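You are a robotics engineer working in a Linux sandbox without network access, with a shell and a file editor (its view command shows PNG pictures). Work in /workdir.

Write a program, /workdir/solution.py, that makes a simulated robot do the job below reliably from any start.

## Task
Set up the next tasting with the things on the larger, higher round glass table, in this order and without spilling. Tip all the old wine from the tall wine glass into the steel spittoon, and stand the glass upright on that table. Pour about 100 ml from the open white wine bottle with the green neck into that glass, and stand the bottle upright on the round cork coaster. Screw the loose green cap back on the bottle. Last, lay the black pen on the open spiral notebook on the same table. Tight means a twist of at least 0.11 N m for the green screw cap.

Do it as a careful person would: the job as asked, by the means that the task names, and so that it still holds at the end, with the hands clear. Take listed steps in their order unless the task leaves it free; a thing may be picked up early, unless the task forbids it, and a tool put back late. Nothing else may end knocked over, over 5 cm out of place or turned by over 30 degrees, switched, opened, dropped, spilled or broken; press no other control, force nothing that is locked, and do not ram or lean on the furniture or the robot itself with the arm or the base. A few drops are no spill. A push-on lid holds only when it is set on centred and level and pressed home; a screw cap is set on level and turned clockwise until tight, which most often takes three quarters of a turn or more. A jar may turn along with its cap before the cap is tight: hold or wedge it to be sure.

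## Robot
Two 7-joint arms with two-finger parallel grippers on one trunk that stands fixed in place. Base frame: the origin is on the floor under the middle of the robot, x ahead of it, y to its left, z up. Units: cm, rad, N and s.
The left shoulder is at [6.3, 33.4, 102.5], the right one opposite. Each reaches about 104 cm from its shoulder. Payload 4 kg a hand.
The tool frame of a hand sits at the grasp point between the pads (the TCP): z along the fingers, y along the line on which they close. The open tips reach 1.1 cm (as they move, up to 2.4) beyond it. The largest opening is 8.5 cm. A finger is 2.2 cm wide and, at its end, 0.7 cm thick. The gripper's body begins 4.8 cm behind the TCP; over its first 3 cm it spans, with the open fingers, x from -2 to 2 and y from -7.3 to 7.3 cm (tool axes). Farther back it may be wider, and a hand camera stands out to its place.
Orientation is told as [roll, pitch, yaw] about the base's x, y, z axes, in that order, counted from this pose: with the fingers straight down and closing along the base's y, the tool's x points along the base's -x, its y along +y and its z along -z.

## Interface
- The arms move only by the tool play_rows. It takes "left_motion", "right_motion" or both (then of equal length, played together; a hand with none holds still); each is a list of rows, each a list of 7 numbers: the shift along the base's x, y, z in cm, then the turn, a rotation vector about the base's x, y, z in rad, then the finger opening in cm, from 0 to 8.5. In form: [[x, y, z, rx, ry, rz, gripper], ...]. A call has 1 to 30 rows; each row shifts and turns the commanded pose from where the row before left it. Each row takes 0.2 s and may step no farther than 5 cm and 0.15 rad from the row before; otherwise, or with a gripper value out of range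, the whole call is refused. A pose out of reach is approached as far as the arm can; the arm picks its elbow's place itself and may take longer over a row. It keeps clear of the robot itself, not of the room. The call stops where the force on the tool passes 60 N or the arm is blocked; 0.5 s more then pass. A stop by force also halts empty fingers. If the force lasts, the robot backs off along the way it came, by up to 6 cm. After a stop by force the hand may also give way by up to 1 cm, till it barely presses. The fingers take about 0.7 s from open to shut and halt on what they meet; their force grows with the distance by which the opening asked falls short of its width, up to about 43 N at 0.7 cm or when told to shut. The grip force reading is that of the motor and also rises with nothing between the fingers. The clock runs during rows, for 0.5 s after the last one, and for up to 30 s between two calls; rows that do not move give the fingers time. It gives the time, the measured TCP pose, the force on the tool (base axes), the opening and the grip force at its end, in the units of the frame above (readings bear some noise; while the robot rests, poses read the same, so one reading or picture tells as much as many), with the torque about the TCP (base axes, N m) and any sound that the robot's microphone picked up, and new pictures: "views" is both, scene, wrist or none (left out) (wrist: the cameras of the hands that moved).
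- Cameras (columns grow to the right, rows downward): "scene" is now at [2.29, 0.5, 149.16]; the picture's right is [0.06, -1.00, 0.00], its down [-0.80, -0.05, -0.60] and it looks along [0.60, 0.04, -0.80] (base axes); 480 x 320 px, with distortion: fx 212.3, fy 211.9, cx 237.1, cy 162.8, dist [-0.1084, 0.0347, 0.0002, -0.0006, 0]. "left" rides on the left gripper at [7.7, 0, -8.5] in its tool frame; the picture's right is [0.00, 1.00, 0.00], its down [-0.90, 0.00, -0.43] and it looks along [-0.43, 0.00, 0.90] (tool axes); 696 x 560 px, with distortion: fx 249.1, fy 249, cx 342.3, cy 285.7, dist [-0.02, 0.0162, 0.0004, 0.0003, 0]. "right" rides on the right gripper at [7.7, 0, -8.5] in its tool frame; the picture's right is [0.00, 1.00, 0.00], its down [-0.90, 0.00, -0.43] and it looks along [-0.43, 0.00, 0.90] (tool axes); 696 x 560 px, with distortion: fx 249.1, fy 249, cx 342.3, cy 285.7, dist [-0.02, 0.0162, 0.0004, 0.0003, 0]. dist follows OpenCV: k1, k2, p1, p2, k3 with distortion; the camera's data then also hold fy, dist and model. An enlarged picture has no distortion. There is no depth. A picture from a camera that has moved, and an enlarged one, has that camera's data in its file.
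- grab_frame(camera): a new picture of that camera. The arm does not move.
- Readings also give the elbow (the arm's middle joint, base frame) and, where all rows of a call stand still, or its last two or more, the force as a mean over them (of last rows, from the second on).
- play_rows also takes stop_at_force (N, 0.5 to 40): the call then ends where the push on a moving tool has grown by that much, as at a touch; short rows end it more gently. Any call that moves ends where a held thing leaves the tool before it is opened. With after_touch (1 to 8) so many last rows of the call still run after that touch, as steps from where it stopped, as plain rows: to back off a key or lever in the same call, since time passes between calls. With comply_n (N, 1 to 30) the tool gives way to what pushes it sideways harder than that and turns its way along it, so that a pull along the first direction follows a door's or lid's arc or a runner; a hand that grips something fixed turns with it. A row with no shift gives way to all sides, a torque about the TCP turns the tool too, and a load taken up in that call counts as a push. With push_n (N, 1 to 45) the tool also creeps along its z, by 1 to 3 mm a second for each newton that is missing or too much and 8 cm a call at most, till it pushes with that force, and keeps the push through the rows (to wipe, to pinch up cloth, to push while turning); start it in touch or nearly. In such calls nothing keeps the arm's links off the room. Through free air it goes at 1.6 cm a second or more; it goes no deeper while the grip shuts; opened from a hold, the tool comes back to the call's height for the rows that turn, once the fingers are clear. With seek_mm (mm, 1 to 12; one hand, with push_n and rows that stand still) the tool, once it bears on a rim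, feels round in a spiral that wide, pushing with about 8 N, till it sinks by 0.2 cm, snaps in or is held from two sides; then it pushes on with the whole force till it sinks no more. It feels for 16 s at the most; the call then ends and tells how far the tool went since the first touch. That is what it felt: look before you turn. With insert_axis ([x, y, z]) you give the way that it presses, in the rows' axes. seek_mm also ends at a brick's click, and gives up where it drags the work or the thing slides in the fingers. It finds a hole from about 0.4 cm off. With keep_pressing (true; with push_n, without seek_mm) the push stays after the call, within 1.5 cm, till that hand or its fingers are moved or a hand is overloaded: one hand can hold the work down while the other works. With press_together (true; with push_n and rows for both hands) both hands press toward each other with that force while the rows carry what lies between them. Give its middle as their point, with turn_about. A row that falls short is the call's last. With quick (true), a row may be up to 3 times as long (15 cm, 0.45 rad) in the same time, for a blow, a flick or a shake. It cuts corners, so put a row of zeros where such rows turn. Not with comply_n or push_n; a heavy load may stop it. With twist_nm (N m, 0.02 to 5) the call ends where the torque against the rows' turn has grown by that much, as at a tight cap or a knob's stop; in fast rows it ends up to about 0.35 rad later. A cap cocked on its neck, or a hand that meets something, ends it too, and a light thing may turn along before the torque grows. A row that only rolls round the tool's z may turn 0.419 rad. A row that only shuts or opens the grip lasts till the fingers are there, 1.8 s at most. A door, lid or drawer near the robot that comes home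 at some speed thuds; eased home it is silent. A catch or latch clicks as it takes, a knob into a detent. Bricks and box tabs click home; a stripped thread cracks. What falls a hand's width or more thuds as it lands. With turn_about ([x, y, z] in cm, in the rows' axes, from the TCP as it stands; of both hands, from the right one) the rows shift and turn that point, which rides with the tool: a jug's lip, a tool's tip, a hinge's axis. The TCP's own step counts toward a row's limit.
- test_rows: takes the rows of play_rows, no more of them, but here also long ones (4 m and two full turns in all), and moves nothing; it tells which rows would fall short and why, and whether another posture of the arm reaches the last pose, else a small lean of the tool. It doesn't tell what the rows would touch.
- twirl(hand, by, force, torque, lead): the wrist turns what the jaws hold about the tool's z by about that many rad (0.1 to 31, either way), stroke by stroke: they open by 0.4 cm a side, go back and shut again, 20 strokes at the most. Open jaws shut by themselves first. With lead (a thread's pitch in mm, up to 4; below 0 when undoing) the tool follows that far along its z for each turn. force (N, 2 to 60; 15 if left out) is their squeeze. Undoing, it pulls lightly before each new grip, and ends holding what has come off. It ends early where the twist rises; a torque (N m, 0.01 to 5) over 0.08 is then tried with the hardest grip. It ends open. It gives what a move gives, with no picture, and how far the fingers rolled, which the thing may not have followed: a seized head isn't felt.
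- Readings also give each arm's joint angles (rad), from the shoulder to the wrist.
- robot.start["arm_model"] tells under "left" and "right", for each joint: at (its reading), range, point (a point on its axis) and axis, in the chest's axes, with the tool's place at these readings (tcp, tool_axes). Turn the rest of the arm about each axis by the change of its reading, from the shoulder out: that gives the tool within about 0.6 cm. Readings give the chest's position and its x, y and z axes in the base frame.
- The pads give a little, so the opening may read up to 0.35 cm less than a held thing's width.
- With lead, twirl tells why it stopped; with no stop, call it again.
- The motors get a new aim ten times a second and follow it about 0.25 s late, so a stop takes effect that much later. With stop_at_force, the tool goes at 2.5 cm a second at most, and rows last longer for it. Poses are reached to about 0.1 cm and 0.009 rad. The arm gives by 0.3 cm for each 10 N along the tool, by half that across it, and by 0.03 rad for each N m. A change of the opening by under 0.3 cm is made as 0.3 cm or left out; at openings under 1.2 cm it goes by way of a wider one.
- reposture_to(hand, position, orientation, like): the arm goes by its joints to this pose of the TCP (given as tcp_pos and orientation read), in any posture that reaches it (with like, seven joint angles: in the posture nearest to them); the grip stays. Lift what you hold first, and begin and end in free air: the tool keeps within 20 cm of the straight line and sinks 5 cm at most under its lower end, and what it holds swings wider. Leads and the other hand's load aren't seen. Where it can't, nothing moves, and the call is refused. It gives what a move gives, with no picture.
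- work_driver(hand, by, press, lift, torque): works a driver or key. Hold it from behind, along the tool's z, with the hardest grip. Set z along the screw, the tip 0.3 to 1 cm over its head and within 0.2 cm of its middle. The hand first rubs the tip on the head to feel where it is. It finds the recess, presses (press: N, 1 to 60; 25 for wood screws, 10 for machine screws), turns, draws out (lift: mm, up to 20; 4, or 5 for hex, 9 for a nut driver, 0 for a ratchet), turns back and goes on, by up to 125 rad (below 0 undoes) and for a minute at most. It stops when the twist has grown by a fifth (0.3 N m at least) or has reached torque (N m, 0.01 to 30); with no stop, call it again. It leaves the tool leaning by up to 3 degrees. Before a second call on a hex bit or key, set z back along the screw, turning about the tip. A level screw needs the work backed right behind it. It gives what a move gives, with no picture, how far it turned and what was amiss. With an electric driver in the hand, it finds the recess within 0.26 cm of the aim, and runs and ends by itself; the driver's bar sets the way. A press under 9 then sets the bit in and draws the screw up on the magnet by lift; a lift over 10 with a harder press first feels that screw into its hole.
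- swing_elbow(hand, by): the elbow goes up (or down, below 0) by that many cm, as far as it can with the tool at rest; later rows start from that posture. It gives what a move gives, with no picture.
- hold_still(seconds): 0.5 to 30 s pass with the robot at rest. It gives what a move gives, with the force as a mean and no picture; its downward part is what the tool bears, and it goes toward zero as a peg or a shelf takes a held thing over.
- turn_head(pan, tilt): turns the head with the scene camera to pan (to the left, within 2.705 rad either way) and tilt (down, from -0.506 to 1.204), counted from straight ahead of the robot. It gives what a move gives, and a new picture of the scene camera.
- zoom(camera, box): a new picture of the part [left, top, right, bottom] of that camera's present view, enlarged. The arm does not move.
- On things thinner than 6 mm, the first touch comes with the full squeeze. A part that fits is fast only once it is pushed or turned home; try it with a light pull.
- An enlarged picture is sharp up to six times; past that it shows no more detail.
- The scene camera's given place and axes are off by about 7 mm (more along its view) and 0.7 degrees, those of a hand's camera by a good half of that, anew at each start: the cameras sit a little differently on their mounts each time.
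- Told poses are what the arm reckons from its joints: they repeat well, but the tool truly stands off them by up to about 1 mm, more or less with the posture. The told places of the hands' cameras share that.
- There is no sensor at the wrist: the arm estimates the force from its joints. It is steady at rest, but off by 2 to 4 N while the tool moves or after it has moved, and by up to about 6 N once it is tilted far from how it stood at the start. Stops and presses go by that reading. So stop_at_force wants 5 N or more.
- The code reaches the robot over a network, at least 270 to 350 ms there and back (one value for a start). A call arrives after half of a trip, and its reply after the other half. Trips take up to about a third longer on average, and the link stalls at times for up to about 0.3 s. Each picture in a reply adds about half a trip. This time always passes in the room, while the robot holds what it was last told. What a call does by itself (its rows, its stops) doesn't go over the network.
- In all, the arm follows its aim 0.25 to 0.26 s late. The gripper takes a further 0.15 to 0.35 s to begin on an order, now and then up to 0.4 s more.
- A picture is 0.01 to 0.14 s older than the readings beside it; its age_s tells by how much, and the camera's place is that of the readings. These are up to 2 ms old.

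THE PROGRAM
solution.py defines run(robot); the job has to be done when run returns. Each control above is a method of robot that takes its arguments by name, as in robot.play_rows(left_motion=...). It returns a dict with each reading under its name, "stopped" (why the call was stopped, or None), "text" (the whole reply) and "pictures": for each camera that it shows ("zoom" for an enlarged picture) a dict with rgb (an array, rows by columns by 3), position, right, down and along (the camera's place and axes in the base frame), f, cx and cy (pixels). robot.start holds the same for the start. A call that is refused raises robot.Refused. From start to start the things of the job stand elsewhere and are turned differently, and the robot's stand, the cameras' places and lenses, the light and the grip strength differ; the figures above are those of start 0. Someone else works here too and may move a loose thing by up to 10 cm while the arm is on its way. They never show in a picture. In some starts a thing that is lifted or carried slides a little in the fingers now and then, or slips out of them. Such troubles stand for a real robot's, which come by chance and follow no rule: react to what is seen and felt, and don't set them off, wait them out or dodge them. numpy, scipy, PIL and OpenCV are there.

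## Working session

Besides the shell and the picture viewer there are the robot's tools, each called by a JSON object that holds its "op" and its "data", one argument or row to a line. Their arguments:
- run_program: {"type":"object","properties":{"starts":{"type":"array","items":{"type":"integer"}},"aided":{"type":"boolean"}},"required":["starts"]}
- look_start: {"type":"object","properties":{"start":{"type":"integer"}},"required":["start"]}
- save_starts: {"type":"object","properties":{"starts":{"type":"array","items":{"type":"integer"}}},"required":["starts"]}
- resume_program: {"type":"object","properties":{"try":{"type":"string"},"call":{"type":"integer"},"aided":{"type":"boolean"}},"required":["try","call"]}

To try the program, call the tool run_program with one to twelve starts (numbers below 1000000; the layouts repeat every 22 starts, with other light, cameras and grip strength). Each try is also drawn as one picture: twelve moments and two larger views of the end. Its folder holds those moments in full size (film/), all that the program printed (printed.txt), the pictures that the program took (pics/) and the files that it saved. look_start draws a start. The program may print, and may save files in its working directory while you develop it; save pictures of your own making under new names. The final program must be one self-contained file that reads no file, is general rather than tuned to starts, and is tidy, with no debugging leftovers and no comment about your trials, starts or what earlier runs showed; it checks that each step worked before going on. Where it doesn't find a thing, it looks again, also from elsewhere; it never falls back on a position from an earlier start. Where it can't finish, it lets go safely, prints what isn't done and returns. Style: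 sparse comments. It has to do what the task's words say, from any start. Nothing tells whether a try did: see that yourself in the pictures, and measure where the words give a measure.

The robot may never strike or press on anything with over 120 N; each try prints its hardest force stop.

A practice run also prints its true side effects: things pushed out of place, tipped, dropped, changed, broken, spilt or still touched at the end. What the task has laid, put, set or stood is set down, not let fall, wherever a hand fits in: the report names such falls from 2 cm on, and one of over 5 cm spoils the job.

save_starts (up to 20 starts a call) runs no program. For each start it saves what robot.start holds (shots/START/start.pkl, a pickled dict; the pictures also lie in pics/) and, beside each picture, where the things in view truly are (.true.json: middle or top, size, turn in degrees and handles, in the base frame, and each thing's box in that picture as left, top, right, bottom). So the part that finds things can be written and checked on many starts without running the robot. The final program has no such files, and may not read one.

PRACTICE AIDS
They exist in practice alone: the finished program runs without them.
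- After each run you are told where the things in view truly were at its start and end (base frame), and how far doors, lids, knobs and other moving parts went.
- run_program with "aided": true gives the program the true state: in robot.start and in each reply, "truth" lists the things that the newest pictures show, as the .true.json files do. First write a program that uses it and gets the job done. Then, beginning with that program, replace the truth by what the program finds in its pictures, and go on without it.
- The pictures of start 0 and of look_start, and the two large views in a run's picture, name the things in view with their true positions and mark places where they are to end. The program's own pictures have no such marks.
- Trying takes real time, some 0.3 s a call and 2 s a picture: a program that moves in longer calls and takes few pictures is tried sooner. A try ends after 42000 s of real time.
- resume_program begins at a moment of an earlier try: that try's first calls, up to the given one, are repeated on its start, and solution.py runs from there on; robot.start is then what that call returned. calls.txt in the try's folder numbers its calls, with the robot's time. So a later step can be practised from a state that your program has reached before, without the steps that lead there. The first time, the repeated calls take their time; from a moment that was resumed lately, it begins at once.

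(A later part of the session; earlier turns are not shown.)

```bash
cd /workdir; cat dev/src/30_view.py dev/src/35_fit.py
```

```text
# ---------------------------------------------------------------- pictures

def hidden(eye, points, balls, cylinders):
    """Which points one of the balls or cylinders hides from the eye."""
    rays = (points.reshape(-1, 3) - eye).astype(np.float32)
    length = np.linalg.norm(rays, axis=1)
    covered = np.zeros(len(rays), bool)
    offsets, size = balls[:, :3] - eye, balls[:, 3] + .25
    distance = np.linalg.norm(offsets, axis=1)
    for offset, d, r in zip(offsets.astype(np.float32), distance, size):
        if d > r + .5:
            covered |= (rays @ offset > length * np.sqrt(d * d - r * r)) & (length > d - r)
    rise = np.where(np.abs(rays[:, 2]) < 1e-4, 1e-4, rays[:, 2])
    flat = (rays[:, :2] ** 2).sum(1) + 1e-6
    for x, y, r, bottom, top in cylinders:
        offset = (np.array([x, y]) - eye[:2]).astype(np.float32)
        ends = (bottom - eye[2]) / rise, (top - eye[2]) / rise
        enter, leave = np.maximum(np.minimum(*ends), 0), np.minimum(np.maximum(*ends), 1)
        t = np.clip(rays[:, :2] @ offset / flat, enter, leave)
        covered |= (enter < leave) & (((rays[:, :2] * t[:, None] - offset) ** 2).sum(1) < (r + .3) ** 2)
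    return covered.reshape(points.shape[:-1])


class View:
    """A picture with its camera. `mount` is that camera's error: a shift and a turn in its own axes."""

    def __init__(self, picture, camera, mount, blockers):
        self.camera, self.mount, self.blockers = camera, mount, blockers
        self.rgb = picture['rgb'].astype(np.float32)
        self.told_position = np.array(picture['position'], float)
        self.told_axes = Rotation.from_matrix([picture['right'], picture['down'], picture['along']]).as_matrix()
        self.focal = np.array([picture['f'], picture.get('fy', picture['f'])])
        self.centre = np.array([picture['cx'], picture['cy']])
        self.dist = np.array(picture.get('dist', np.zeros(5)))
        self.table_colour = None
        self.blurred = {}

    @property
    def position(self):
        return self.told_position + self.mount[:3] @ self.told_axes

    def project(self, points, mount=None):
        mount = self.mount if mount is None else mount
        local = ((points - self.told_position) @ self.told_axes.T - mount[:3]) @ Rotation.from_rotvec(mount[3:]).as_matrix()
        xy = np.clip(local[..., :2] / np.maximum(local[..., 2:], 1e-3), -3, 3)
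        if self.dist.any():
            x, y = xy[..., 0], xy[..., 1]
            (k1, k2, p1, p2, _), r = self.dist, x * x + y * y
            xy = xy * (1 + k1 * r + k2 * r * r)[..., None]
            xy += np.stack([2 * p1 * x * y + p2 * (r + 2 * x * x), p1 * (r + 2 * y * y) + 2 * p2 * x * y], -1)
        return xy * self.focal + self.centre

    def pixel_size(self, point):
        return float(np.linalg.norm(point - self.position) / self.focal[0])

    def sample(self, points, blur=0.):
        """The colours at a two-dimensional array of points, blurred over so many cm, and which are in the picture."""
        sigma = round(max(.6, blur / self.pixel_size(points.reshape(-1, 3).mean(0))), 1)
        if sigma not in self.blurred:
            self.blurred[sigma] = cv2.GaussianBlur(self.rgb, (0, 0), sigma)
        uv = self.project(points).astype(np.float32)
        inside = ((uv > 1) & (uv < np.array(self.rgb.shape[1::-1]) - 2)).all(-1)
        return cv2.remap(self.blurred[sigma], uv, None, cv2.INTER_LINEAR, borderMode=cv2.BORDER_REPLICATE), inside

    def tint(self, colours):
        """Log colours relative to the table top's."""
        return np.log(colours + 12) - np.log(self.table_colour + 12)

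    def hidden(self, points, cylinders=()):
        return hidden(self.position, points, self.blockers, cylinders)


class Cameras:
    def __init__(self, link, arms):
        self.link, self.arms = link, arms
        self.mounts = {name: np.zeros(6) for name in CAMERAS}
        self.wide = {name: self.view(link.robot.start['pictures'][name], name) for name in self.mounts}
        self.start_poses = {name: arm.pose for name, arm in arms.items()}

    def view(self, picture, camera, subject=None):
        return View(picture, camera, self.mounts[camera], np.vstack([arm.balls(subject) for arm in self.arms.values()]))

    def on_tool(self, camera):
        """The pose of a hand's camera in its tool frame."""
        view = self.wide[camera]
        return np.linalg.inv(self.start_poses[camera]) @ pose(view.told_position, view.told_axes.T)

    def motion(self, camera):
        """How a camera has moved since the start."""
        return self.arms[camera].pose @ np.linalg.inv(self.start_poses[camera]) if camera in HANDS else np.eye(4)

    def eye(self, camera):
        return carry(self.motion(camera), self.wide[camera].position)

    def in_sight(self, camera, points, cylinders, subject=None):
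        wide = self.wide[camera]
        uv = wide.project(carry(np.linalg.inv(self.motion(camera)), points))
        blockers = np.vstack([arm.balls(subject) for arm in self.arms.values()])
        return ((uv > 0) & (uv < wide.rgb.shape[1::-1])).all(1) & ~hidden(self.eye(camera), points, blockers, cylinders)

    def look(self, camera, points, subject=None):
        """A picture enlarged on the points, or None if they are outside the camera's field."""
        wide, points = self.wide[camera], carry(np.linalg.inv(self.motion(camera)), points)
        size = np.array(wide.rgb.shape[1::-1])
        uv = wide.project(points)
        low, high = np.clip(uv.min(0), 0, size), np.clip(uv.max(0), 0, size)
        if (high - low).min() < 3:
            return None
        half = size / 2 * np.clip(((high - low) / size).max(), 1 / 6, 1)
        middle = np.clip((low + high) / 2, half, size - half)
        box = [int(round(v)) for v in (*(middle - half), *(middle + half))]
        if half[0] > .42 * size[0]:
            return self.view(self.link('grab_frame', camera=camera)['pictures'][camera], camera, subject)
        return self.view(self.link('zoom', camera=camera, box=box)['pictures']['zoom'], camera, subject)


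def around(xy, radius, bottom, top):
    """Points on a cylinder, to aim a camera at."""
    rim = radius * heading(np.arange(0, 360, 30))
    return np.vstack([at(xy, bottom) + rim, at(xy, top) + rim])
# ---------------------------------------------------------------- finding things

# What marks a thing out, as a function of its tint; each is about 1 on the thing and 0 or less on the table.
def green(t):
    return (t[..., 1] - np.maximum(t[..., 0], t[..., 2])) / .3


def orange(t):
    return np.minimum((t[..., 0] - t[..., 2]) / .7, (t[..., 0] - t[..., 1]) / .35)


def yellow(t):
    return (t[..., 1] - t[..., 2]) / .15


def bright(t):
    return t[..., :2].mean(-1) / .2


def dark(t):
    return -t.mean(-1) / 1.2


def black(t):
    return np.clip(dark(t) * 2.5 - 1.9, 0, 1)


def thin(t):
    return cv2.morphologyEx(dark(t), cv2.MORPH_TOPHAT, cv2.getStructuringElement(cv2.MORPH_ELLIPSE, (9, 9))) * 2.5


def outline(name, eye):
    """A thing's edges as seen from eye, in its own frame. Each part: its mark, points, outward directions, tangents."""
    def ring(mark, r, z, n, side=0):
        """A level circle, or only its near (1) or far (-1) part, where it bounds a wall."""
        out = heading(np.arange(n) * 360 / n)
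        out = out[side * (out @ eye - r) >= 0]
        return mark, r * out + z * UP, out - side * UP / 2, np.cross(UP, out)

    def walls(mark, r0, z0, r1, z1, n):
        r, z = np.tile(np.linspace((r0, z0), (r1, z1), n), (2, 1)).T
        slope = (r1 - r0) / (z1 - z0)
        cosine = (r - slope * (z - eye[2])) / np.hypot(*eye[:2])
        out = heading(bearing(eye) + np.repeat([-1, 1], n) * np.degrees(np.arccos(cosine.clip(-1, 1))))
        keep = abs(cosine) < .9
        return mark, (r[:, None] * out + z[:, None] * UP)[keep], out[keep], (slope * out + UP)[keep]

    def line(mark, a, b, out, n):
        return mark, np.linspace(a, b, n), np.tile(out, (n, 1)), np.tile(b - a, (n, 1))

    if name == 'table':
        return [ring(bright, TABLE_R, 0, 90, -1), ring(bright, TABLE_R, -.4, 90, 1)]
    if name == 'coaster':
        return [ring(orange, COASTER_R - .04, COASTER_H, 40)]
    if name == 'cap':
        return [ring(green, CAP_R - .06, CAP_H - .05, 20, -1), ring(green, CAP_R - .06, 0, 20, 1), walls(green, CAP_R, .3, CAP_R, CAP_H - .3, 4)]
    if name == 'bottle' and np.hypot(*eye[:2]) < 11 and eye[2] > BOTTLE_H:
        return [ring(green, NECK_R, SLEEVE[0], 60, 1), ring(lambda t: -green(t), MOUTH_R, SLEEVE[1], 60, 1)]
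    if name == 'bottle':
        return [ring(green, NECK_R, SLEEVE[0], 24, 1), walls(green, NECK_R, SLEEVE[0] + .4, NECK_R, SLEEVE[1] - .4, 12),
                walls(None, BOTTLE_R, 2, BOTTLE_R, 19, 10)]
    if name == 'spittoon':
        return [ring(black, 5.92, SPITTOON_H, 48, -1), ring(black, 5.98, SPITTOON_H + .1, 48, 1), ring(None, SPITTOON_FOOT_R, 0, 30, 1),
                walls(None, 5.53, 1, 6.09, 7.5, 8), walls(None, 6.14, 8.5, 6.28, 19, 8)]
    if name == 'glass':
        return [ring(None, FOOT_R, .15, 36), ring(None, RIM_R - .04, GLASS_H, 20), ring(None, 4.2, 12.35, 24, 1),
                walls(None, 4.11, 14, 2.85, GLASS_H - .6, 12), walls(None, .32, 2.5, .32, 7.5, 8)]
    if name == 'pen':
        side, half = unit(np.cross([1, 0, 0], eye - PEN_R * UP)), np.array([.35 * PEN_LENGTH, 0, 0])
        return [line(dark, PEN_R * (UP + s * side) - half, PEN_R * (UP + s * side) + half, s * side, 14) for s in (-1, 1)]
    corners = np.array([(x * BOOK_SIZE[0] / 2, y * BOOK_SIZE[1] / 2, PAGE_H) for x, y in ((1, 1), (-1, 1), (-1, -1), (1, -1))])
    return [line(bright, .95 * a + .05 * b, .05 * a + .95 * b, (a + b) * (1, 1, 0), 14) for a, b in zip(corners, np.roll(corners, -1, 0))]


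class Sighting:
    """How strong an edge one view shows at each offset across a thing's outline."""

    def __init__(self, view, name, place, reach, cylinders):
        self.view, self.name = view, name
        marks, *parts = zip(*outline(name, carry(np.linalg.inv(place), view.position)))
        part = np.repeat(np.arange(len(marks)), [len(p) for p in parts[0]])
        points, outward, tangents = (np.vstack(p) @ place[:3, :3].T for p in parts)
        points += place[:3, 3]
        normals = unit(np.cross(tangents, points - view.position))
        normals *= np.sign((normals * outward).sum(1, keepdims=True))
        self.pixel = view.pixel_size(points.mean(0))
        self.step = max(self.pixel / 2, .02)
        n = int(np.ceil(reach / self.step))
        self.offsets = np.arange(-n, n + 1) * self.step
        colours, inside = view.sample(points[:, None] + normals[:, None] * (np.arange(-n - 4, n + 5) * self.step)[:, None])
        strength = np.linalg.norm(colours[:, 2:-6] - colours[:, 6:-2], axis=-1) / np.linalg.norm(view.table_colour) / .03
        for i, mark in enumerate(marks):
            if mark:
                marked = mark(view.tint(colours[part == i]))
                strength[part == i] *= np.clip((marked[:, :-8] - marked[:, 8:]) * 4 - .6, 0, 1) / 2
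        seen = inside[:, n + 4] & ~view.hidden(points, cylinders)
        self.points, self.normals, self.strength = points[seen], normals[seen], (strength * inside[:, 4:-4])[seen]
        self.part = part[seen]

    def edges(self):
        """The offset of the best edge at each point, and whether there is one."""
        rows = np.arange(len(self.points))
        k = (np.sqrt(self.strength) * (1 - .5 * (self.offsets / self.offsets[-1]) ** 2)).argmax(1).clip(1, len(self.offsets) - 2)
        before, peak, after = (self.strength[rows, k + i] for i in (-1, 0, 1))
        fine = (before - after) / np.minimum(before - 2 * peak + after, -1e-6) / 2
        return self.offsets[k] + fine.clip(-1, 1) * self.step, (peak > 1) & (abs(fine) < 1)

    def agreement(self, shifts):
        """How much edge lies on the outline after each of the shifts."""
        k = np.rint((shifts @ self.normals.T - self.offsets[0]) / self.step).astype(int).clip(0, len(self.offsets) - 1)
        return (self.strength / (1 + self.strength))[np.arange(len(self.points)), k].sum(1)


def adjust(sightings, places, priors, mounts=None):
    """One robust least-squares step that moves the places, and the cameras' mounts if given, onto the edges seen.

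    priors gives for each thing its expected place and how far it may be off: three shifts, three turns.
    """
    keys = [*priors, *(mounts or ())]
    column = {key: slice(6 * i, 6 * i + 6) for i, key in enumerate(keys)}
    spread, known = np.zeros(6 * len(keys)), np.zeros(6 * len(keys))
    for name, (expected, freedom) in priors.items():
        spread[column[name]], known[column[name]] = freedom, np.concatenate(difference(places[name], expected))
    for name, mount in (mounts or {}).items():
        spread[column[name]], known[column[name]] = MOUNT_ERROR[name], -mount
    blocks, offsets = [], []
    for s in sightings:
        offset, found = s.edges()
        points, normals = s.points[found], s.normals[found]
        block = np.zeros((len(points), len(spread)))
        block[:, column[s.name]] = np.hstack([normals, np.cross(points - places[s.name][:3, 3], normals)])
        if mounts:
            axes = s.view.told_axes.T
            block[:, column[s.view.camera]] = -np.hstack([normals @ axes, np.cross(points - s.view.position, normals) @ axes])
        noise = np.hypot(EDGE_ERROR.get(s.name, .04), s.pixel / 2)
        blocks.append(block * spread / noise)
        offsets.append(offset[found] / noise)
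    a, b = np.vstack(blocks), np.concatenate(offsets)
    prior = known / np.maximum(spread, 1e-9) * (spread > 0)
    step = np.zeros(len(spread))
    for softness in (8, 4, 2, 1.5, 1, 1, 1):
        weights = .3 / (1 + ((b - a @ step) / softness) ** 2)
        step = np.linalg.solve((a.T * weights) @ a + np.eye(len(step)), (a.T * weights) @ b + prior)
    step *= spread
    for name in priors:
        shift, spin = np.split(step[column[name]], 2)
        places[name] = pose(places[name][:3, 3] + shift, Rotation.from_rotvec(spin).as_matrix() @ places[name][:3, :3])
    for name, mount in (mounts or {}).items():
        mount += step[column[name]]


class Chart:
    """A square map of a level plane, on which the views vote for where a thing is."""

    def __init__(self, centre, half, z, cell=.4):
        self.cell, steps = cell, np.arange(-half, half, cell)
        self.points = np.stack(np.broadcast_arrays(centre[0] + steps[:, None], centre[1] + steps, z), -1)
        self.radius = np.hypot(steps[:, None], steps)

    def stencil(self, half, yaw=0.):
        """Coordinates along and across yaw, for a kernel."""
        n = int(half / self.cell)
        x, y = np.mgrid[-n:n + 1, -n:n + 1] * self.cell
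        c, s, _ = heading(yaw)
        return c * x + s * y, c * y - s * x

    def layers(self, views, cylinders):
        for view in views:
            colours, inside = view.sample(self.points, self.cell / 2)
            if inside.any():
                yield view.tint(colours), inside & ~view.hidden(self.points, cylinders)

    def evidence(self, views, mark, cylinders=()):
        """From -1 to 1 for each view that sees a cell, summed; and the number of those views."""
        votes, count = np.zeros((2, *self.radius.shape))
        for tint, seen in self.layers(views, cylinders):
            votes += seen * np.clip(2 * mark(tint) - 1, -1, 1)
            count += seen
        return votes, count

    @staticmethod
    def mean(votes, kernel):
        return cv2.filter2D(votes, -1, kernel / kernel.sum(), borderType=cv2.BORDER_CONSTANT)

    def blob(self, votes, inner, outer):
        return self.mean(votes, inner) - self.mean(votes, outer & ~inner) / 2

    def disc(self, votes, radius, margin):
        r = np.hypot(*self.stencil(radius + margin))
        return self.blob(votes, r < radius, r < radius + margin)

    def circle(self, views, radius, cylinders, contrast):
        """How well edges of any kind line up on a circle round each cell."""
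        x, y = self.stencil(radius + 1)
        band = np.exp(-((np.hypot(x, y) - radius) / self.cell / 1.2) ** 2)
        kernel = band / band.sum() * np.exp(-2j * np.arctan2(y, x))
        field = np.zeros(self.radius.shape, complex)
        for tint, seen in self.layers(views, cylinders):
            dx, dy = np.gradient(tint, axis=(0, 1))
            squared = ((dx + 1j * dy) ** 2).sum(-1)
            field += seen * squared / (abs(squared) + contrast ** 2)
        return cv2.filter2D(field.real.copy(), -1, kernel.real.copy()) - cv2.filter2D(field.imag.copy(), -1, kernel.imag.copy())

    def peaks(self, scores, yaws=(0,), count=3):
        """The best places on a stack of score maps, one map for each yaw."""
        best, found = np.max(scores, 0), []
        for _ in range(count):
            cell = np.unravel_index(best.argmax(), best.shape)
            found.append(pose(at(self.points[cell], TABLE_Z), turn(UP, yaws[np.argmax([s[cell] for s in scores])])))
            best = np.where(np.linalg.norm(self.points - self.points[cell], axis=-1) < 2, -np.inf, best)
        return found
```

```bash
cd /workdir; cat dev/log.py dev/dry.py dev/build.sh dev/lg.sh dev/mockall.sh; ls; ls -d */ ; nproc
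```

```text
import time as _time
_log = open('log.txt', 'w')
_call = Link.__call__
_n = [0, _time.time()]


def _logged(self, control, **arguments):
    t0 = _time.time()
    reply = _call(self, control, **arguments)
    _n[0] += 1
    line = f'{_n[0]} {control} cpu {t0 - _n[1]:.1f} wall {_time.time() - t0:.1f} t {self.now():.1f} '
    _n[1] = _time.time()
    for hand in HANDS:
        rows = arguments.get(hand + '_motion')
        if control != 'test_rows' and (rows or arguments.get('hand') == hand):
            line += f'{hand} rows {len(rows or ())} ' + ' '.join(
                f'{k} {np.round(reply[hand + "_" + key], 2).tolist()}' for k, key in
                (('p', 'tcp_pos'), ('o', 'orientation'), ('f', 'contact_force'), ('m', 'torque'), ('g', 'finger_gap'), ('q', 'joint angles'))).replace(', ', ',')
    line += ' ' + str({k: v for k, v in arguments.items() if k not in ('left_motion', 'right_motion', 'position', 'orientation', 'like')})
    if reply.get('stopped'):
        line += ' STOP ' + reply['stopped']
    line += ''.join(f' {k}={v}' for k, v in reply.items() if 'sound' in k or 'heard' in k)
    _log.write(line + '\n')
    _log.flush()
    return reply


Link.__call__ = _logged
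_truth = {}
_NAMES = {'wine glass': 'glass', 'steel spittoon': 'spittoon'}


def _note(*a):
    _log.write('# ' + ' '.join(map(str, a)) + '\n')
    _log.flush()


def _with_truth(self, control, **arguments):
    reply = _logged(self, control, **arguments)
    t = reply.get('truth')
    for thing in (t.get('things', []) if isinstance(t, dict) else t or []):
        for key, name in (('screw cap', 'cap'), ('wine glass', 'glass'), ('spittoon', 'spittoon'), ('pen', 'pen'), ('coaster', 'coaster'), ('wine bottle', 'bottle')):
            if key in thing['name'].replace('open', ''):
                _truth[name] = thing
    return reply


Link.__call__ = _with_truth
_inspect, _watch, _begin, _in_hand, _print = Scene.inspect, Scene.watch, Planner.begin, Scene.in_hand, print


def _error(scene, name):
    if name in _truth and name in scene.places:
        middle = carry(scene.places[name], {'spittoon': SPITTOON_H / 2}.get(name, 0) * UP)
        return np.round(middle[:2] - _truth[name]['centre'][:2], 2).tolist()


def _inspect2(self, name, *a, **k):
    old = self.spot(name)
    try:
        views = _inspect(self, name, *a, **k)
    except Trouble:
        _note('inspect', name, 'FAILED', old.round(2).tolist())
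        raise
    _note('inspect', name, 'moved', (self.spot(name) - old).round(2).tolist(), 'support', np.round(self.support(name, views), 2).tolist(), 'err', _error(self, name))
    return views


def _watch2(self, *a):
    old = {n: self.spot(n) for n in self.places}
    views = _watch(self, *a)
    _note('watch', {n: (self.spot(n) - old[n])[:2].round(1).tolist() for n in old if n in self.places and apart(self.spot(n), old[n]) > .3}, 'lost', self.lost,
          'err', {n: _error(self, n) for n in _truth if n in self.places} if _truth else '')
    return views


def _begin2(self, arm, options, what, *a):
    option = _begin(self, arm, options, what, *a)
    _note('begin', arm.name, what, round(option.cost))
    return option


def _in_hand2(self, arm, *a):
    old = arm.pose @ arm.grip
    seen = _in_hand(self, arm, *a)
    if arm.held in _truth:
        _note('held err', np.round((arm.pose @ arm.grip)[:2, 3] - _truth[arm.held]['centre'][:2], 2).tolist())
    _note('in_hand', arm.held, seen, [d.round(3).tolist() for d in difference(old, arm.pose @ arm.grip)])
    return seen


def print(*a):
    _note(*a)
    if not str(a[0]).startswith(('done', 'tilt', 'stroke', 'cap depth')):
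        _print(*a)


Scene.inspect, Scene.watch, Planner.begin, Scene.in_hand = _inspect2, _watch2, _begin2, _in_hand2
_steps = Tasting.steps
Tasting.steps = lambda self: [s for s in _steps(self) if s[0].__name__ not in ('empty_glass', 'stand_glass', 'pour')]
#!/bin/bash
# usage: build.sh [extra files appended]
cd /workdir; python3 - "$@" <<'P'
import glob,sys
parts=[open(f).read().strip('\n') for f in sorted(glob.glob('dev/src/*.py'))]
parts=[('\n\n\n'.join(parts)).replace('\n\n\n    def ','\n\n    def ')]
open('dev/sol.py','w').write('\n\n\n'.join(parts)+'\n')
parts+=[open(f).read().strip('\n') for f in sys.argv[1:]]
open('solution.py','w').write('\n\n\n'.join(parts)+'\n')
P
#!/bin/bash
# lg.sh RUN [from] [to] : compact log
grep -v "^[0-9]* zoom\|^[0-9]* grab\|test_rows" /workdir/runs/$1/log.txt | sed 's/cpu \([0-9.]*\) wall [0-9.]*/c\1/; s/ m \[[^]]*\]//; s/ q \[[^]]*\] {/ {/; s/play_rows //; s/ {}//; s/STOP stopped in//' | cut -c1-${W:-170} | sed -n "${2:-1},${3:-999}p"
cd /workdir/dev; ./build.sh dev/log.py; export OMP_NUM_THREADS=1; python3 fake.py 22 23 24 25 26 27 28 29 30 31 32 > /tmp/m1.txt 2>&1 &  python3 fake.py 33 34 35 36 37 38 39 41 42 43 > /tmp/m2.txt 2>&1; wait; cat /tmp/m1.txt /tmp/m2.txt | cut -c1-200
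dev
pics
runs
shots
solution.py
start0
dev/
pics/
runs/
shots/
start0/
2
```

```bash
cd /workdir; ls runs | tail -20; W=210 dev/lg.sh 017_start46 8 50
```

```text
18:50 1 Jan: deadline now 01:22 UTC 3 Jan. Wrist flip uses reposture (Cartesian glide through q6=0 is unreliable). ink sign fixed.
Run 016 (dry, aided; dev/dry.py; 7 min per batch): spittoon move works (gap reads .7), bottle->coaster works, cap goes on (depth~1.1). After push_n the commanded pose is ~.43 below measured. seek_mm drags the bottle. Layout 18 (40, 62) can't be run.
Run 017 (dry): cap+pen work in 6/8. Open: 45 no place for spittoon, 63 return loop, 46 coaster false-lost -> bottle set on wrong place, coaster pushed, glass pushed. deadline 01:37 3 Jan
013_start42
013_start43
014_start44
015_start44
015_start48
016_start45
016_start46
016_start51
016_start58
016_start63
016_start64
016_start65
017_start45
017_start46
017_start47
017_start51
017_start58
017_start63
017_start64
017_start65
14 c0.2 t 32.1 left rows 10 p [49.8,32.93,109.26] o [0.0,0.0,3.14] f [1.1,-0.3,1.5] g 8.53
15 reposture_to c0.0 t 37.7 left rows 0 p [67.84,57.75,121.54] o [-1.12,0.68,2.23] f [1.1,0.1,1.5] g 8.53 {'hand': 'left'}
16 reposture_to c0.0 t 43.1 left rows 0 p [47.12,31.23,106.55] o [-1.38,1.28,0.86] f [1.7,0.1,-0.8] g 8.53 {'hand': 'left'}
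18 c0.0 t 46.6 left rows 11 p [52.29,26.62,77.91] o [-1.16,1.57,0.72] f [-0.5,0.8,1.4] g 8.53
# begin left the bottle 0
# inspect bottle moved [-0.26, -0.13, 0.0] support [0.72, 79.0] err [-0.03, 0.04]
21 c0.1 t 50.8 left rows 10 p [54.83,18.0,77.9] o [-1.01,1.56,0.87] f [0.0,2.3,-0.1] g 8.53
22 c0.0 t 52.7 left rows 1 p [54.85,18.0,77.92] o [-0.97,1.57,0.91] f [0.3,0.0,1.6] g 7.15
23 c0.0 t 54.5 left rows 4 p [54.62,18.6,79.35] o [-0.71,1.57,1.17] f [0.9,0.2,-10.7] g 7.15
# watch lost set() err {'glass': [0.08, 0.05], 'spittoon': [0.14, 0.05], 'coaster': [0.19, 0.08], 'pen': [0.51, -0.1], 'cap': [10.6, -35.68]}
28 c0.0 t 60.8 left rows 12 p [53.46,2.04,81.01] o [-0.53,1.54,1.35] f [0.8,5.5,2.9] g 7.2
# begin left a place for the bottle 0
# trouble stand_bottle 60.8 the coaster is not where it was
# watch {'coaster': [-0.4, -3.5]} lost set() err {'glass': [0.08, 0.05], 'spittoon': [0.14, 0.05], 'coaster': [0.21, 0.08], 'pen': [0.51, -0.1], 'cap': [0.2, 0.12]}
34 c0.0 t 66.8 left rows 6 p [53.13,-1.42,81.06] o [-1.01,1.54,1.29] f [2.8,4.8,4.9] g 7.2
# begin left a place for the bottle 2
# trouble stand_bottle 66.8 the coaster is not where it was
# watch {'glass': [0.3, -0.8], 'coaster': [-0.5, -3.6]} lost set() err {'glass': [0.07, 0.08], 'spittoon': [0.14, 0.05], 'coaster': [0.15, 0.05], 'pen': [0.51, -0.1], 'cap': [0.2, 0.12]}
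40 c0.0 t 72.2 left rows 4 p [52.66,-4.98,81.05] o [-0.91,1.54,1.4] f [2.0,5.4,4.6] g 7.2
# begin left a place for the bottle 19
42 c0.0 t 74.4 left rows 19 p [52.61,-5.06,81.04] o [-0.96,1.53,1.34] f [1.4,4.0,2.6] g 7.2 {'stop_at_force': 7}  row 3 (left hand): the force on the tool changed by as much as was asked; the commanded pose now
43 c0.0 t 75.9 left rows 19 p [52.63,-5.01,81.04] o [-0.94,1.54,1.36] f [2.3,3.8,3.0] g 7.2 {'stop_at_force': 7}  row 3 (left hand): the force on the tool changed by as much as was asked; the commanded pose now
44 c0.0 t 77.8 left rows 1 p [52.62,-5.21,81.02] o [-1.05,1.56,1.25] f [0.7,0.3,0.8] g 8.53
45 c0.0 t 79.9 left rows 6 p [46.49,1.57,81.2] o [-0.92,1.56,1.38] f [0.5,0.2,1.0] g 8.53
# inspect bottle FAILED [52.67, -4.68, 66.6]
# trouble stand_bottle 79.9 the bottle is not where it was
# watch {'glass': [1.1, -2.6], 'coaster': [-0.1, -3.5], 'bottle': [-1.4, 4.7]} lost set() err {'glass': [0.1, 0.03], 'spittoon': [0.14, 0.05], 'bottle': [0.26, -0.24], 'coaster': [0.17, 0.05], 'pen': [0.51, -0.
53 c0.0 t 88.2 left rows 8 p [50.87,8.89,77.98] o [2.1,1.55,-2.58] f [0.1,0.7,-0.5] g 8.53
# begin left the bottle 0
# inspect bottle moved [0.09, 0.81, 0.0] support [0.72, 75.0] err [0.05, 0.07]
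56 c0.0 t 92.5 left rows 10 p [51.3,0.65,77.99] o [2.15,1.55,-2.53] f [0.0,1.9,-0.5] g 8.53
57 c0.0 t 94.7 left rows 1 p [51.3,0.69,78.0] o [2.16,1.55,-2.52] f [0.5,2.0,-0.6] g 7.0
58 c0.0 t 96.5 left rows 4 p [50.71,0.89,79.45] o [2.12,1.55,-2.56] f [1.6,0.6,-9.7] g 7.0
# watch lost set() err {'glass': [0.1, 0.03], 'spittoon': [0.14, 0.05], 'coaster': [0.17, 0.05], 'pen': [0.51, -0.1], 'cap': [0.2, 0.12]}
63 c0.0 t 104.6 left rows 20 p [52.57,-8.91,81.06] o [2.11,1.53,-1.88] f [1.0,0.1,-7.3] g 7.0
# begin left a place for the bottle 21
65 c0.0 t 108.7 left rows 19 p [52.59,-8.95,78.7] o [2.13,1.53,-1.86] f [1.1,0.8,-2.0] g 7.0 {'stop_at_force': 7}  row 13 (left hand): the force on the tool changed by as much as was asked; the commanded pose n
66 c0.0 t 110.7 left rows 1 p [52.58,-8.96,78.72] o [2.17,1.53,-1.81] f [1.6,0.0,1.0] g 8.53
67 c0.0 t 112.8 left rows 6 p [46.55,-2.17,78.58] o [2.11,1.53,-1.88] f [2.8,-1.2,0.6] g 8.53
# inspect bottle moved [0.12, 0.12, 0.0] support [0.63, 141.0] err [0.02, 0.1]
# done stand_bottle 112.8
# watch lost set() err {'glass': [0.1, 0.03], 'spittoon': [0.14, 0.05], 'bottle': [0.02, 0.1], 'coaster': [-0.05, 0.02], 'pen': [0.51, -0.1], 'cap': [0.2, 0.12]}
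74 c0.3 t 120.7 left rows 15 p [47.1,31.34,106.48] o [-1.38,1.28,0.86] f [2.7,-2.0,0.0] g 5.24
```

```bash
cd /workdir; W=190 dev/lg.sh 017_start45 | grep -n "" | sed -n 20,140p
```

```text
20:30 c0.0 t 63.9 left rows 19 p [55.56,2.08,78.49] o [0.79,1.57,2.81] f [5.4,-2.4,-6.3] g 7.17 {'stop_at_force': 7}  row 14 (left hand): the force on the tool changed by as much as was asked; 
21:31 c0.0 t 65.8 left rows 1 p [55.56,2.08,78.51] o [0.8,1.57,2.82] f [5.2,-2.4,-1.8] g 8.51
22:32 c0.0 t 67.8 left rows 6 p [51.6,10.11,78.5] o [0.79,1.56,2.82] f [5.6,-3.2,-2.7] g 8.51
23:# inspect bottle moved [-0.05, 0.01, 0.0] support [0.75, 115.0] err [-0.12, 0.23]
24:# done stand_bottle 67.8
25:# watch lost set() err {'glass': [0.12, 0.17], 'spittoon': [0.06, 0.23], 'bottle': [-0.12, 0.23], 'coaster': [-0.17, 0.17], 'pen': [-0.28, 0.11], 'cap': [10.33, -35.5]}
26:39 c0.2 t 74.6 left rows 12 p [47.08,31.11,106.46] o [-1.37,1.27,0.88] f [5.3,-2.7,-1.7] g 5.25
27:40 reposture_to c0.0 t 79.7 left rows 0 p [67.92,57.76,121.52] o [-1.12,0.68,2.22] f [-1.4,-1.5,1.8] g 5.25 {'hand': 'left'}
28:41 reposture_to c0.0 t 85.2 left rows 0 p [49.82,32.83,109.25] o [-0.0,0.0,3.14] f [1.0,-0.5,-0.3] g 5.25 {'hand': 'left'}
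29:43 c0.0 t 89.7 left rows 14 p [58.91,11.86,74.61] o [0.0,-0.0,-2.62] f [-0.4,0.1,1.4] g 5.25
30:# begin left the cap 23
31:# inspect cap moved [-0.01, -0.04, 0.0] support [0.91, 56.0] err [10.32, -35.53]
32:46 c0.0 t 93.7 left rows 10 p [58.91,11.79,68.67] o [0.0,-0.0,-2.62] f [-0.1,-0.8,0.3] g 5.25
33:47 c0.0 t 95.8 left rows 1 p [58.9,11.79,68.68] o [0.0,-0.0,-2.62] f [-0.1,-0.8,0.5] g 3.17
34:48 c0.0 t 97.7 left rows 5 p [58.95,11.78,71.73] o [0.0,0.0,-2.62] f [1.3,-0.8,0.1] g 3.17
35:50 c0.0 t 104.7 left rows 25 p [55.49,2.15,102.74] o [-0.0,0.0,-1.83] f [0.1,-0.4,0.1] g 3.17
36:# begin left the neck of the bottle 171
37:# held err [0.01, 0.22]
38:# in_hand cap True [[-0.065, 0.154, 0.085], [0.0, -0.0, 0.0]]
39:# inspect bottle moved [0.09, 0.06, 0.0] support [0.87, 54.0] err [-0.03, 0.29]
40:53 c0.0 t 107.7 left rows 5 p [55.62,2.09,101.08] o [-0.0,0.0,-1.83] f [0.3,-0.6,0.1] g 3.17
41:54 c0.0 t 108.7 left rows 1 p [55.67,1.98,101.0] o [-0.0,0.0,-1.83] f [0.0,-0.2,-0.2] g 3.17
42:55 c0.0 t 113.6 left rows 20 p [55.69,1.98,99.62] o [0.0,0.0,-1.84] f [-1.9,0.5,8.8] g 3.17 {'stop_at_force': 12}
43:# cap depth 0.976052792820667 [-1.9  0.5  8.8]
44:# done set_cap_on 113.6
45:56 c0.0 t 122.0 left rows 27 p [55.77,1.86,99.28] o [0.0,-0.0,-0.08] f [-1.9,0.8,16.6] g 3.17 {'push_n': 15}
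46:59 c0.0 t 125.4 left rows 1 p [55.78,1.84,99.29] o [0.0,-0.01,-0.08] f [-0.5,-0.4,1.4] g 4.54
47:60 c0.0 t 130.1 left rows 18 p [55.69,1.95,98.86] o [0.0,0.0,-2.88] f [0.5,-1.2,0.3] g 4.54
48:61 c0.0 t 131.5 left rows 1 p [55.7,1.93,98.94] o [0.01,0.01,-2.88] f [0.0,-1.2,0.4] g 3.17
49:62 c0.0 t 135.3 left rows 12 p [55.81,1.91,98.82] o [-0.0,0.02,2.01] f [-1.4,1.1,15.9] g 3.17 {'push_n': 15}
50:# stroke 340 z 98.82 like 0.96 m 0.02
51:65 c0.0 t 140.2 left rows 12 p [55.78,1.85,98.67] o [-0.02,-0.01,0.62] f [0.6,-1.4,14.6] g 3.17 {'push_n': 15}
52:# stroke 420 z 98.67 like 0.30 m 0.24
53:68 c0.0 t 143.1 left rows 1 p [55.77,1.85,98.67] o [-0.02,-0.01,0.61] f [-0.3,-1.1,-0.3] g 5.25
54:69 c0.0 t 144.9 left rows 5 p [55.74,1.94,103.59] o [-0.02,-0.01,0.61] f [0.2,-0.8,-1.1] g 5.25
55:# done screw_cap 144.9
56:70 c0.0 t 150.6 left rows 24 p [49.72,33.02,108.59] o [0.01,0.0,3.14] f [0.3,-0.9,0.4] g 5.25
57:# watch lost set() err {'glass': [0.12, 0.17], 'spittoon': [0.06, 0.23], 'bottle': [-0.13, 0.49], 'coaster': [-0.37, 0.27], 'pen': [-0.48, 0.21]}
58:# watch lost set() err {'glass': [0.12, 0.17], 'spittoon': [0.06, 0.23], 'bottle': [-0.13, 0.49], 'coaster': [-0.37, 0.27], 'pen': [-0.48, 0.21]}
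59:78 c0.0 t 157.3 right rows 9 p [63.76,-8.59,95.97] o [-0.14,0.02,1.58] f [-0.1,-3.1,0.2] g 3.01
60:# begin right the spittoon 0
61:# inspect spittoon moved [-0.15, 0.02, 0.09] support [0.7, 165.0] err [-0.06, 0.23]
62:81 c0.1 t 161.0 right rows 9 p [64.82,-8.8,87.09] o [-0.14,0.02,1.58] f [-0.9,-1.3,0.9] g 3.01
63:82 c0.0 t 162.5 right rows 1 p [64.82,-8.8,87.18] o [-0.13,0.02,1.58] f [-1.1,-2.0,0.6] g 0.7
64:83 c0.0 t 164.3 right rows 5 p [64.9,-8.83,89.29] o [-0.14,0.02,1.57] f [-0.2,-1.1,-7.3] g 0.7
65:85 c0.0 t 170.4 right rows 17 p [64.83,-8.79,113.25] o [-0.14,0.01,1.57] f [0.5,-1.5,-6.5] g 0.7
66:86 c0.0 t 175.4 right rows 16 p [49.78,-32.8,109.23] o [-0.0,-0.0,-3.14] f [-0.3,-1.6,-5.3] g 0.7
67:87 reposture_to c0.0 t 177.7 right rows 0 p [49.81,-32.83,109.27] o [-0.0,0.0,-3.14] f [0.7,-2.7,-5.4] g 0.7 {'hand': 'right'}
68:# trouble lay_pen 177.7 there is no clear way to a place for the spittoon
69:# trouble lay_pen 177.7 there is no clear way to a place for the spittoon
70:# trouble lay_pen 177.7 there is no clear way to a place for the spittoon
71:# trouble lay_pen 177.7 there is no clear way to a place for the spittoon
72:# done lay_pen 177.7
73:# Stopped because there is no clear way to a place for the spittoon. Not done: laying the pen on the notebook; seeing that the spittoon is in its place; taking the hands away.
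74:89 c0.0 t 182.8 right rows 13 p [68.91,-9.98,88.23] o [0.01,-0.0,-2.72] f [0.3,-0.8,-4.0] g 0.7
75:# begin right a place for the spittoon 52
76:90 c0.0 t 186.2 right rows 19 p [68.91,-9.97,85.9] o [0.02,-0.0,-2.72] f [-0.3,-1.3,-1.4] g 0.7 {'stop_at_force': 7}  row 13 (right hand): the force on the tool changed by as much as was ask
77:91 c0.0 t 187.7 right rows 1 p [68.91,-9.97,85.93] o [0.01,-0.0,-2.72] f [-0.7,-1.4,1.3] g 2.94
78:92 c0.0 t 189.7 right rows 6 p [68.95,-9.89,94.9] o [0.01,-0.0,-2.72] f [-0.3,-0.7,0.0] g 2.94
79:93 c0.0 t 193.0 right rows 12 p [49.79,-32.91,109.28] o [-0.01,0.01,3.14] f [1.2,-0.9,-0.2] g 2.94
```

```bash
cd /workdir; W=200 dev/lg.sh 016_start46 8 30; echo; cat runs/017_start46/calls.txt | sed -n 20,32p | cut -c1-250; ls runs/017_start46 runs/017_start46/film
```

```text
14 c0.2 t 30.6 left rows 10 p [49.82,32.84,109.21] o [0.0,0.01,-3.14] f [0.3,0.1,1.2] g 8.53
15 reposture_to c0.0 t 36.2 left rows 0 p [67.87,57.76,121.63] o [-1.11,0.68,2.23] f [0.9,-1.6,1.5] g 8.53 {'hand': 'left'}
16 reposture_to c0.0 t 41.5 left rows 0 p [47.15,31.25,106.47] o [-1.36,1.28,0.89] f [2.6,-0.2,-0.1] g 8.53 {'hand': 'left'}
18 c0.0 t 45.1 left rows 11 p [52.32,26.63,77.96] o [-2.69,1.57,-0.81] f [1.5,0.9,0.7] g 8.53
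# begin left the bottle 0
# inspect bottle moved [-0.34, -0.63, 0.0] support [0.5, 32.0] err [-0.13, -0.46]
20 c0.0 t 48.6 left rows 10 p [54.72,17.44,78.06] o [-2.31,1.57,-0.43] f [0.7,2.1,0.1] g 8.53
21 c0.0 t 50.7 left rows 1 p [54.86,17.55,78.09] o [-2.01,1.56,-0.12] f [1.9,1.2,2.7] g 7.15
22 c0.0 t 52.4 left rows 4 p [54.5,18.04,79.52] o [-2.14,1.57,-0.25] f [1.7,-0.5,-8.9] g 7.15
# watch lost set() err {'glass': [0.06, 0.06], 'spittoon': [0.12, 0.05], 'coaster': [0.17, 0.08], 'pen': [0.75, -0.14]}
27 c0.0 t 58.7 left rows 12 p [53.31,1.93,81.17] o [-2.34,1.56,-0.45] f [1.1,1.7,-8.4] g 7.15
# begin left a place for the bottle 0
29 c0.0 t 63.0 left rows 19 p [53.38,1.9,78.67] o [-2.59,1.56,-0.7] f [0.9,1.8,-3.4] g 7.15 {'stop_at_force': 7}  row 14 (left hand): the force on the tool changed by as much as was asked; the command
30 c0.0 t 65.0 left rows 1 p [53.38,1.9,78.69] o [-2.57,1.56,-0.68] f [1.8,-0.1,0.5] g 8.53
31 c0.0 t 67.1 left rows 6 p [50.53,10.48,78.65] o [-2.56,1.56,-0.68] f [1.1,-0.9,0.8] g 8.53
# inspect bottle moved [0.05, 0.43, 0.0] support [0.66, 119.0] err [0.01, 0.1]
# done stand_bottle 67.1
# watch lost set() err {'glass': [0.06, 0.06], 'spittoon': [0.12, 0.05], 'bottle': [0.01, 0.1], 'coaster': [0.03, 0.01], 'pen': [0.75, -0.14]}
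38 c0.2 t 74.1 left rows 12 p [47.14,31.23,106.57] o [-1.38,1.27,0.86] f [1.6,-0.7,0.4] g 5.19
39 reposture_to c0.0 t 79.5 left rows 0 p [67.87,57.82,121.52] o [-1.12,0.68,2.23] f [0.2,-0.6,0.9] g 5.19 {'hand': 'left'}
40 reposture_to c0.0 t 85.0 left rows 0 p [49.81,32.91,109.26] o [0.0,0.0,3.14] f [0.4,1.3,0.9] g 5.19 {'hand': 'left'}
42 c0.0 t 89.1 left rows 14 p [64.21,16.53,74.69] o [-0.0,-0.0,-3.14] f [-1.0,1.5,1.3] g 5.19
# begin left the cap 21

20 47.6 s zoom
21 50.8 s play_rows
22 52.7 s play_rows
23 54.5 s play_rows
24 54.9 s zoom
25 55.5 s grab_frame
26 56.0 s zoom
27 57.5 s test_rows
28 60.8 s play_rows
29 61.2 s zoom
30 61.8 s zoom
31 62.4 s grab_frame
32 63.0 s zoom
runs/017_start46:
calls.txt
film
film.png
log.txt
pics
printed.txt
solution.py

runs/017_start46/film:
00_0s.png
01_28s.png
02_43s.png
03_61s.png
04_78s.png
05_88s.png
06_111s.png
07_132s.png
08_158s.png
09_192s.png
10_213s.png
11_245s.png
```

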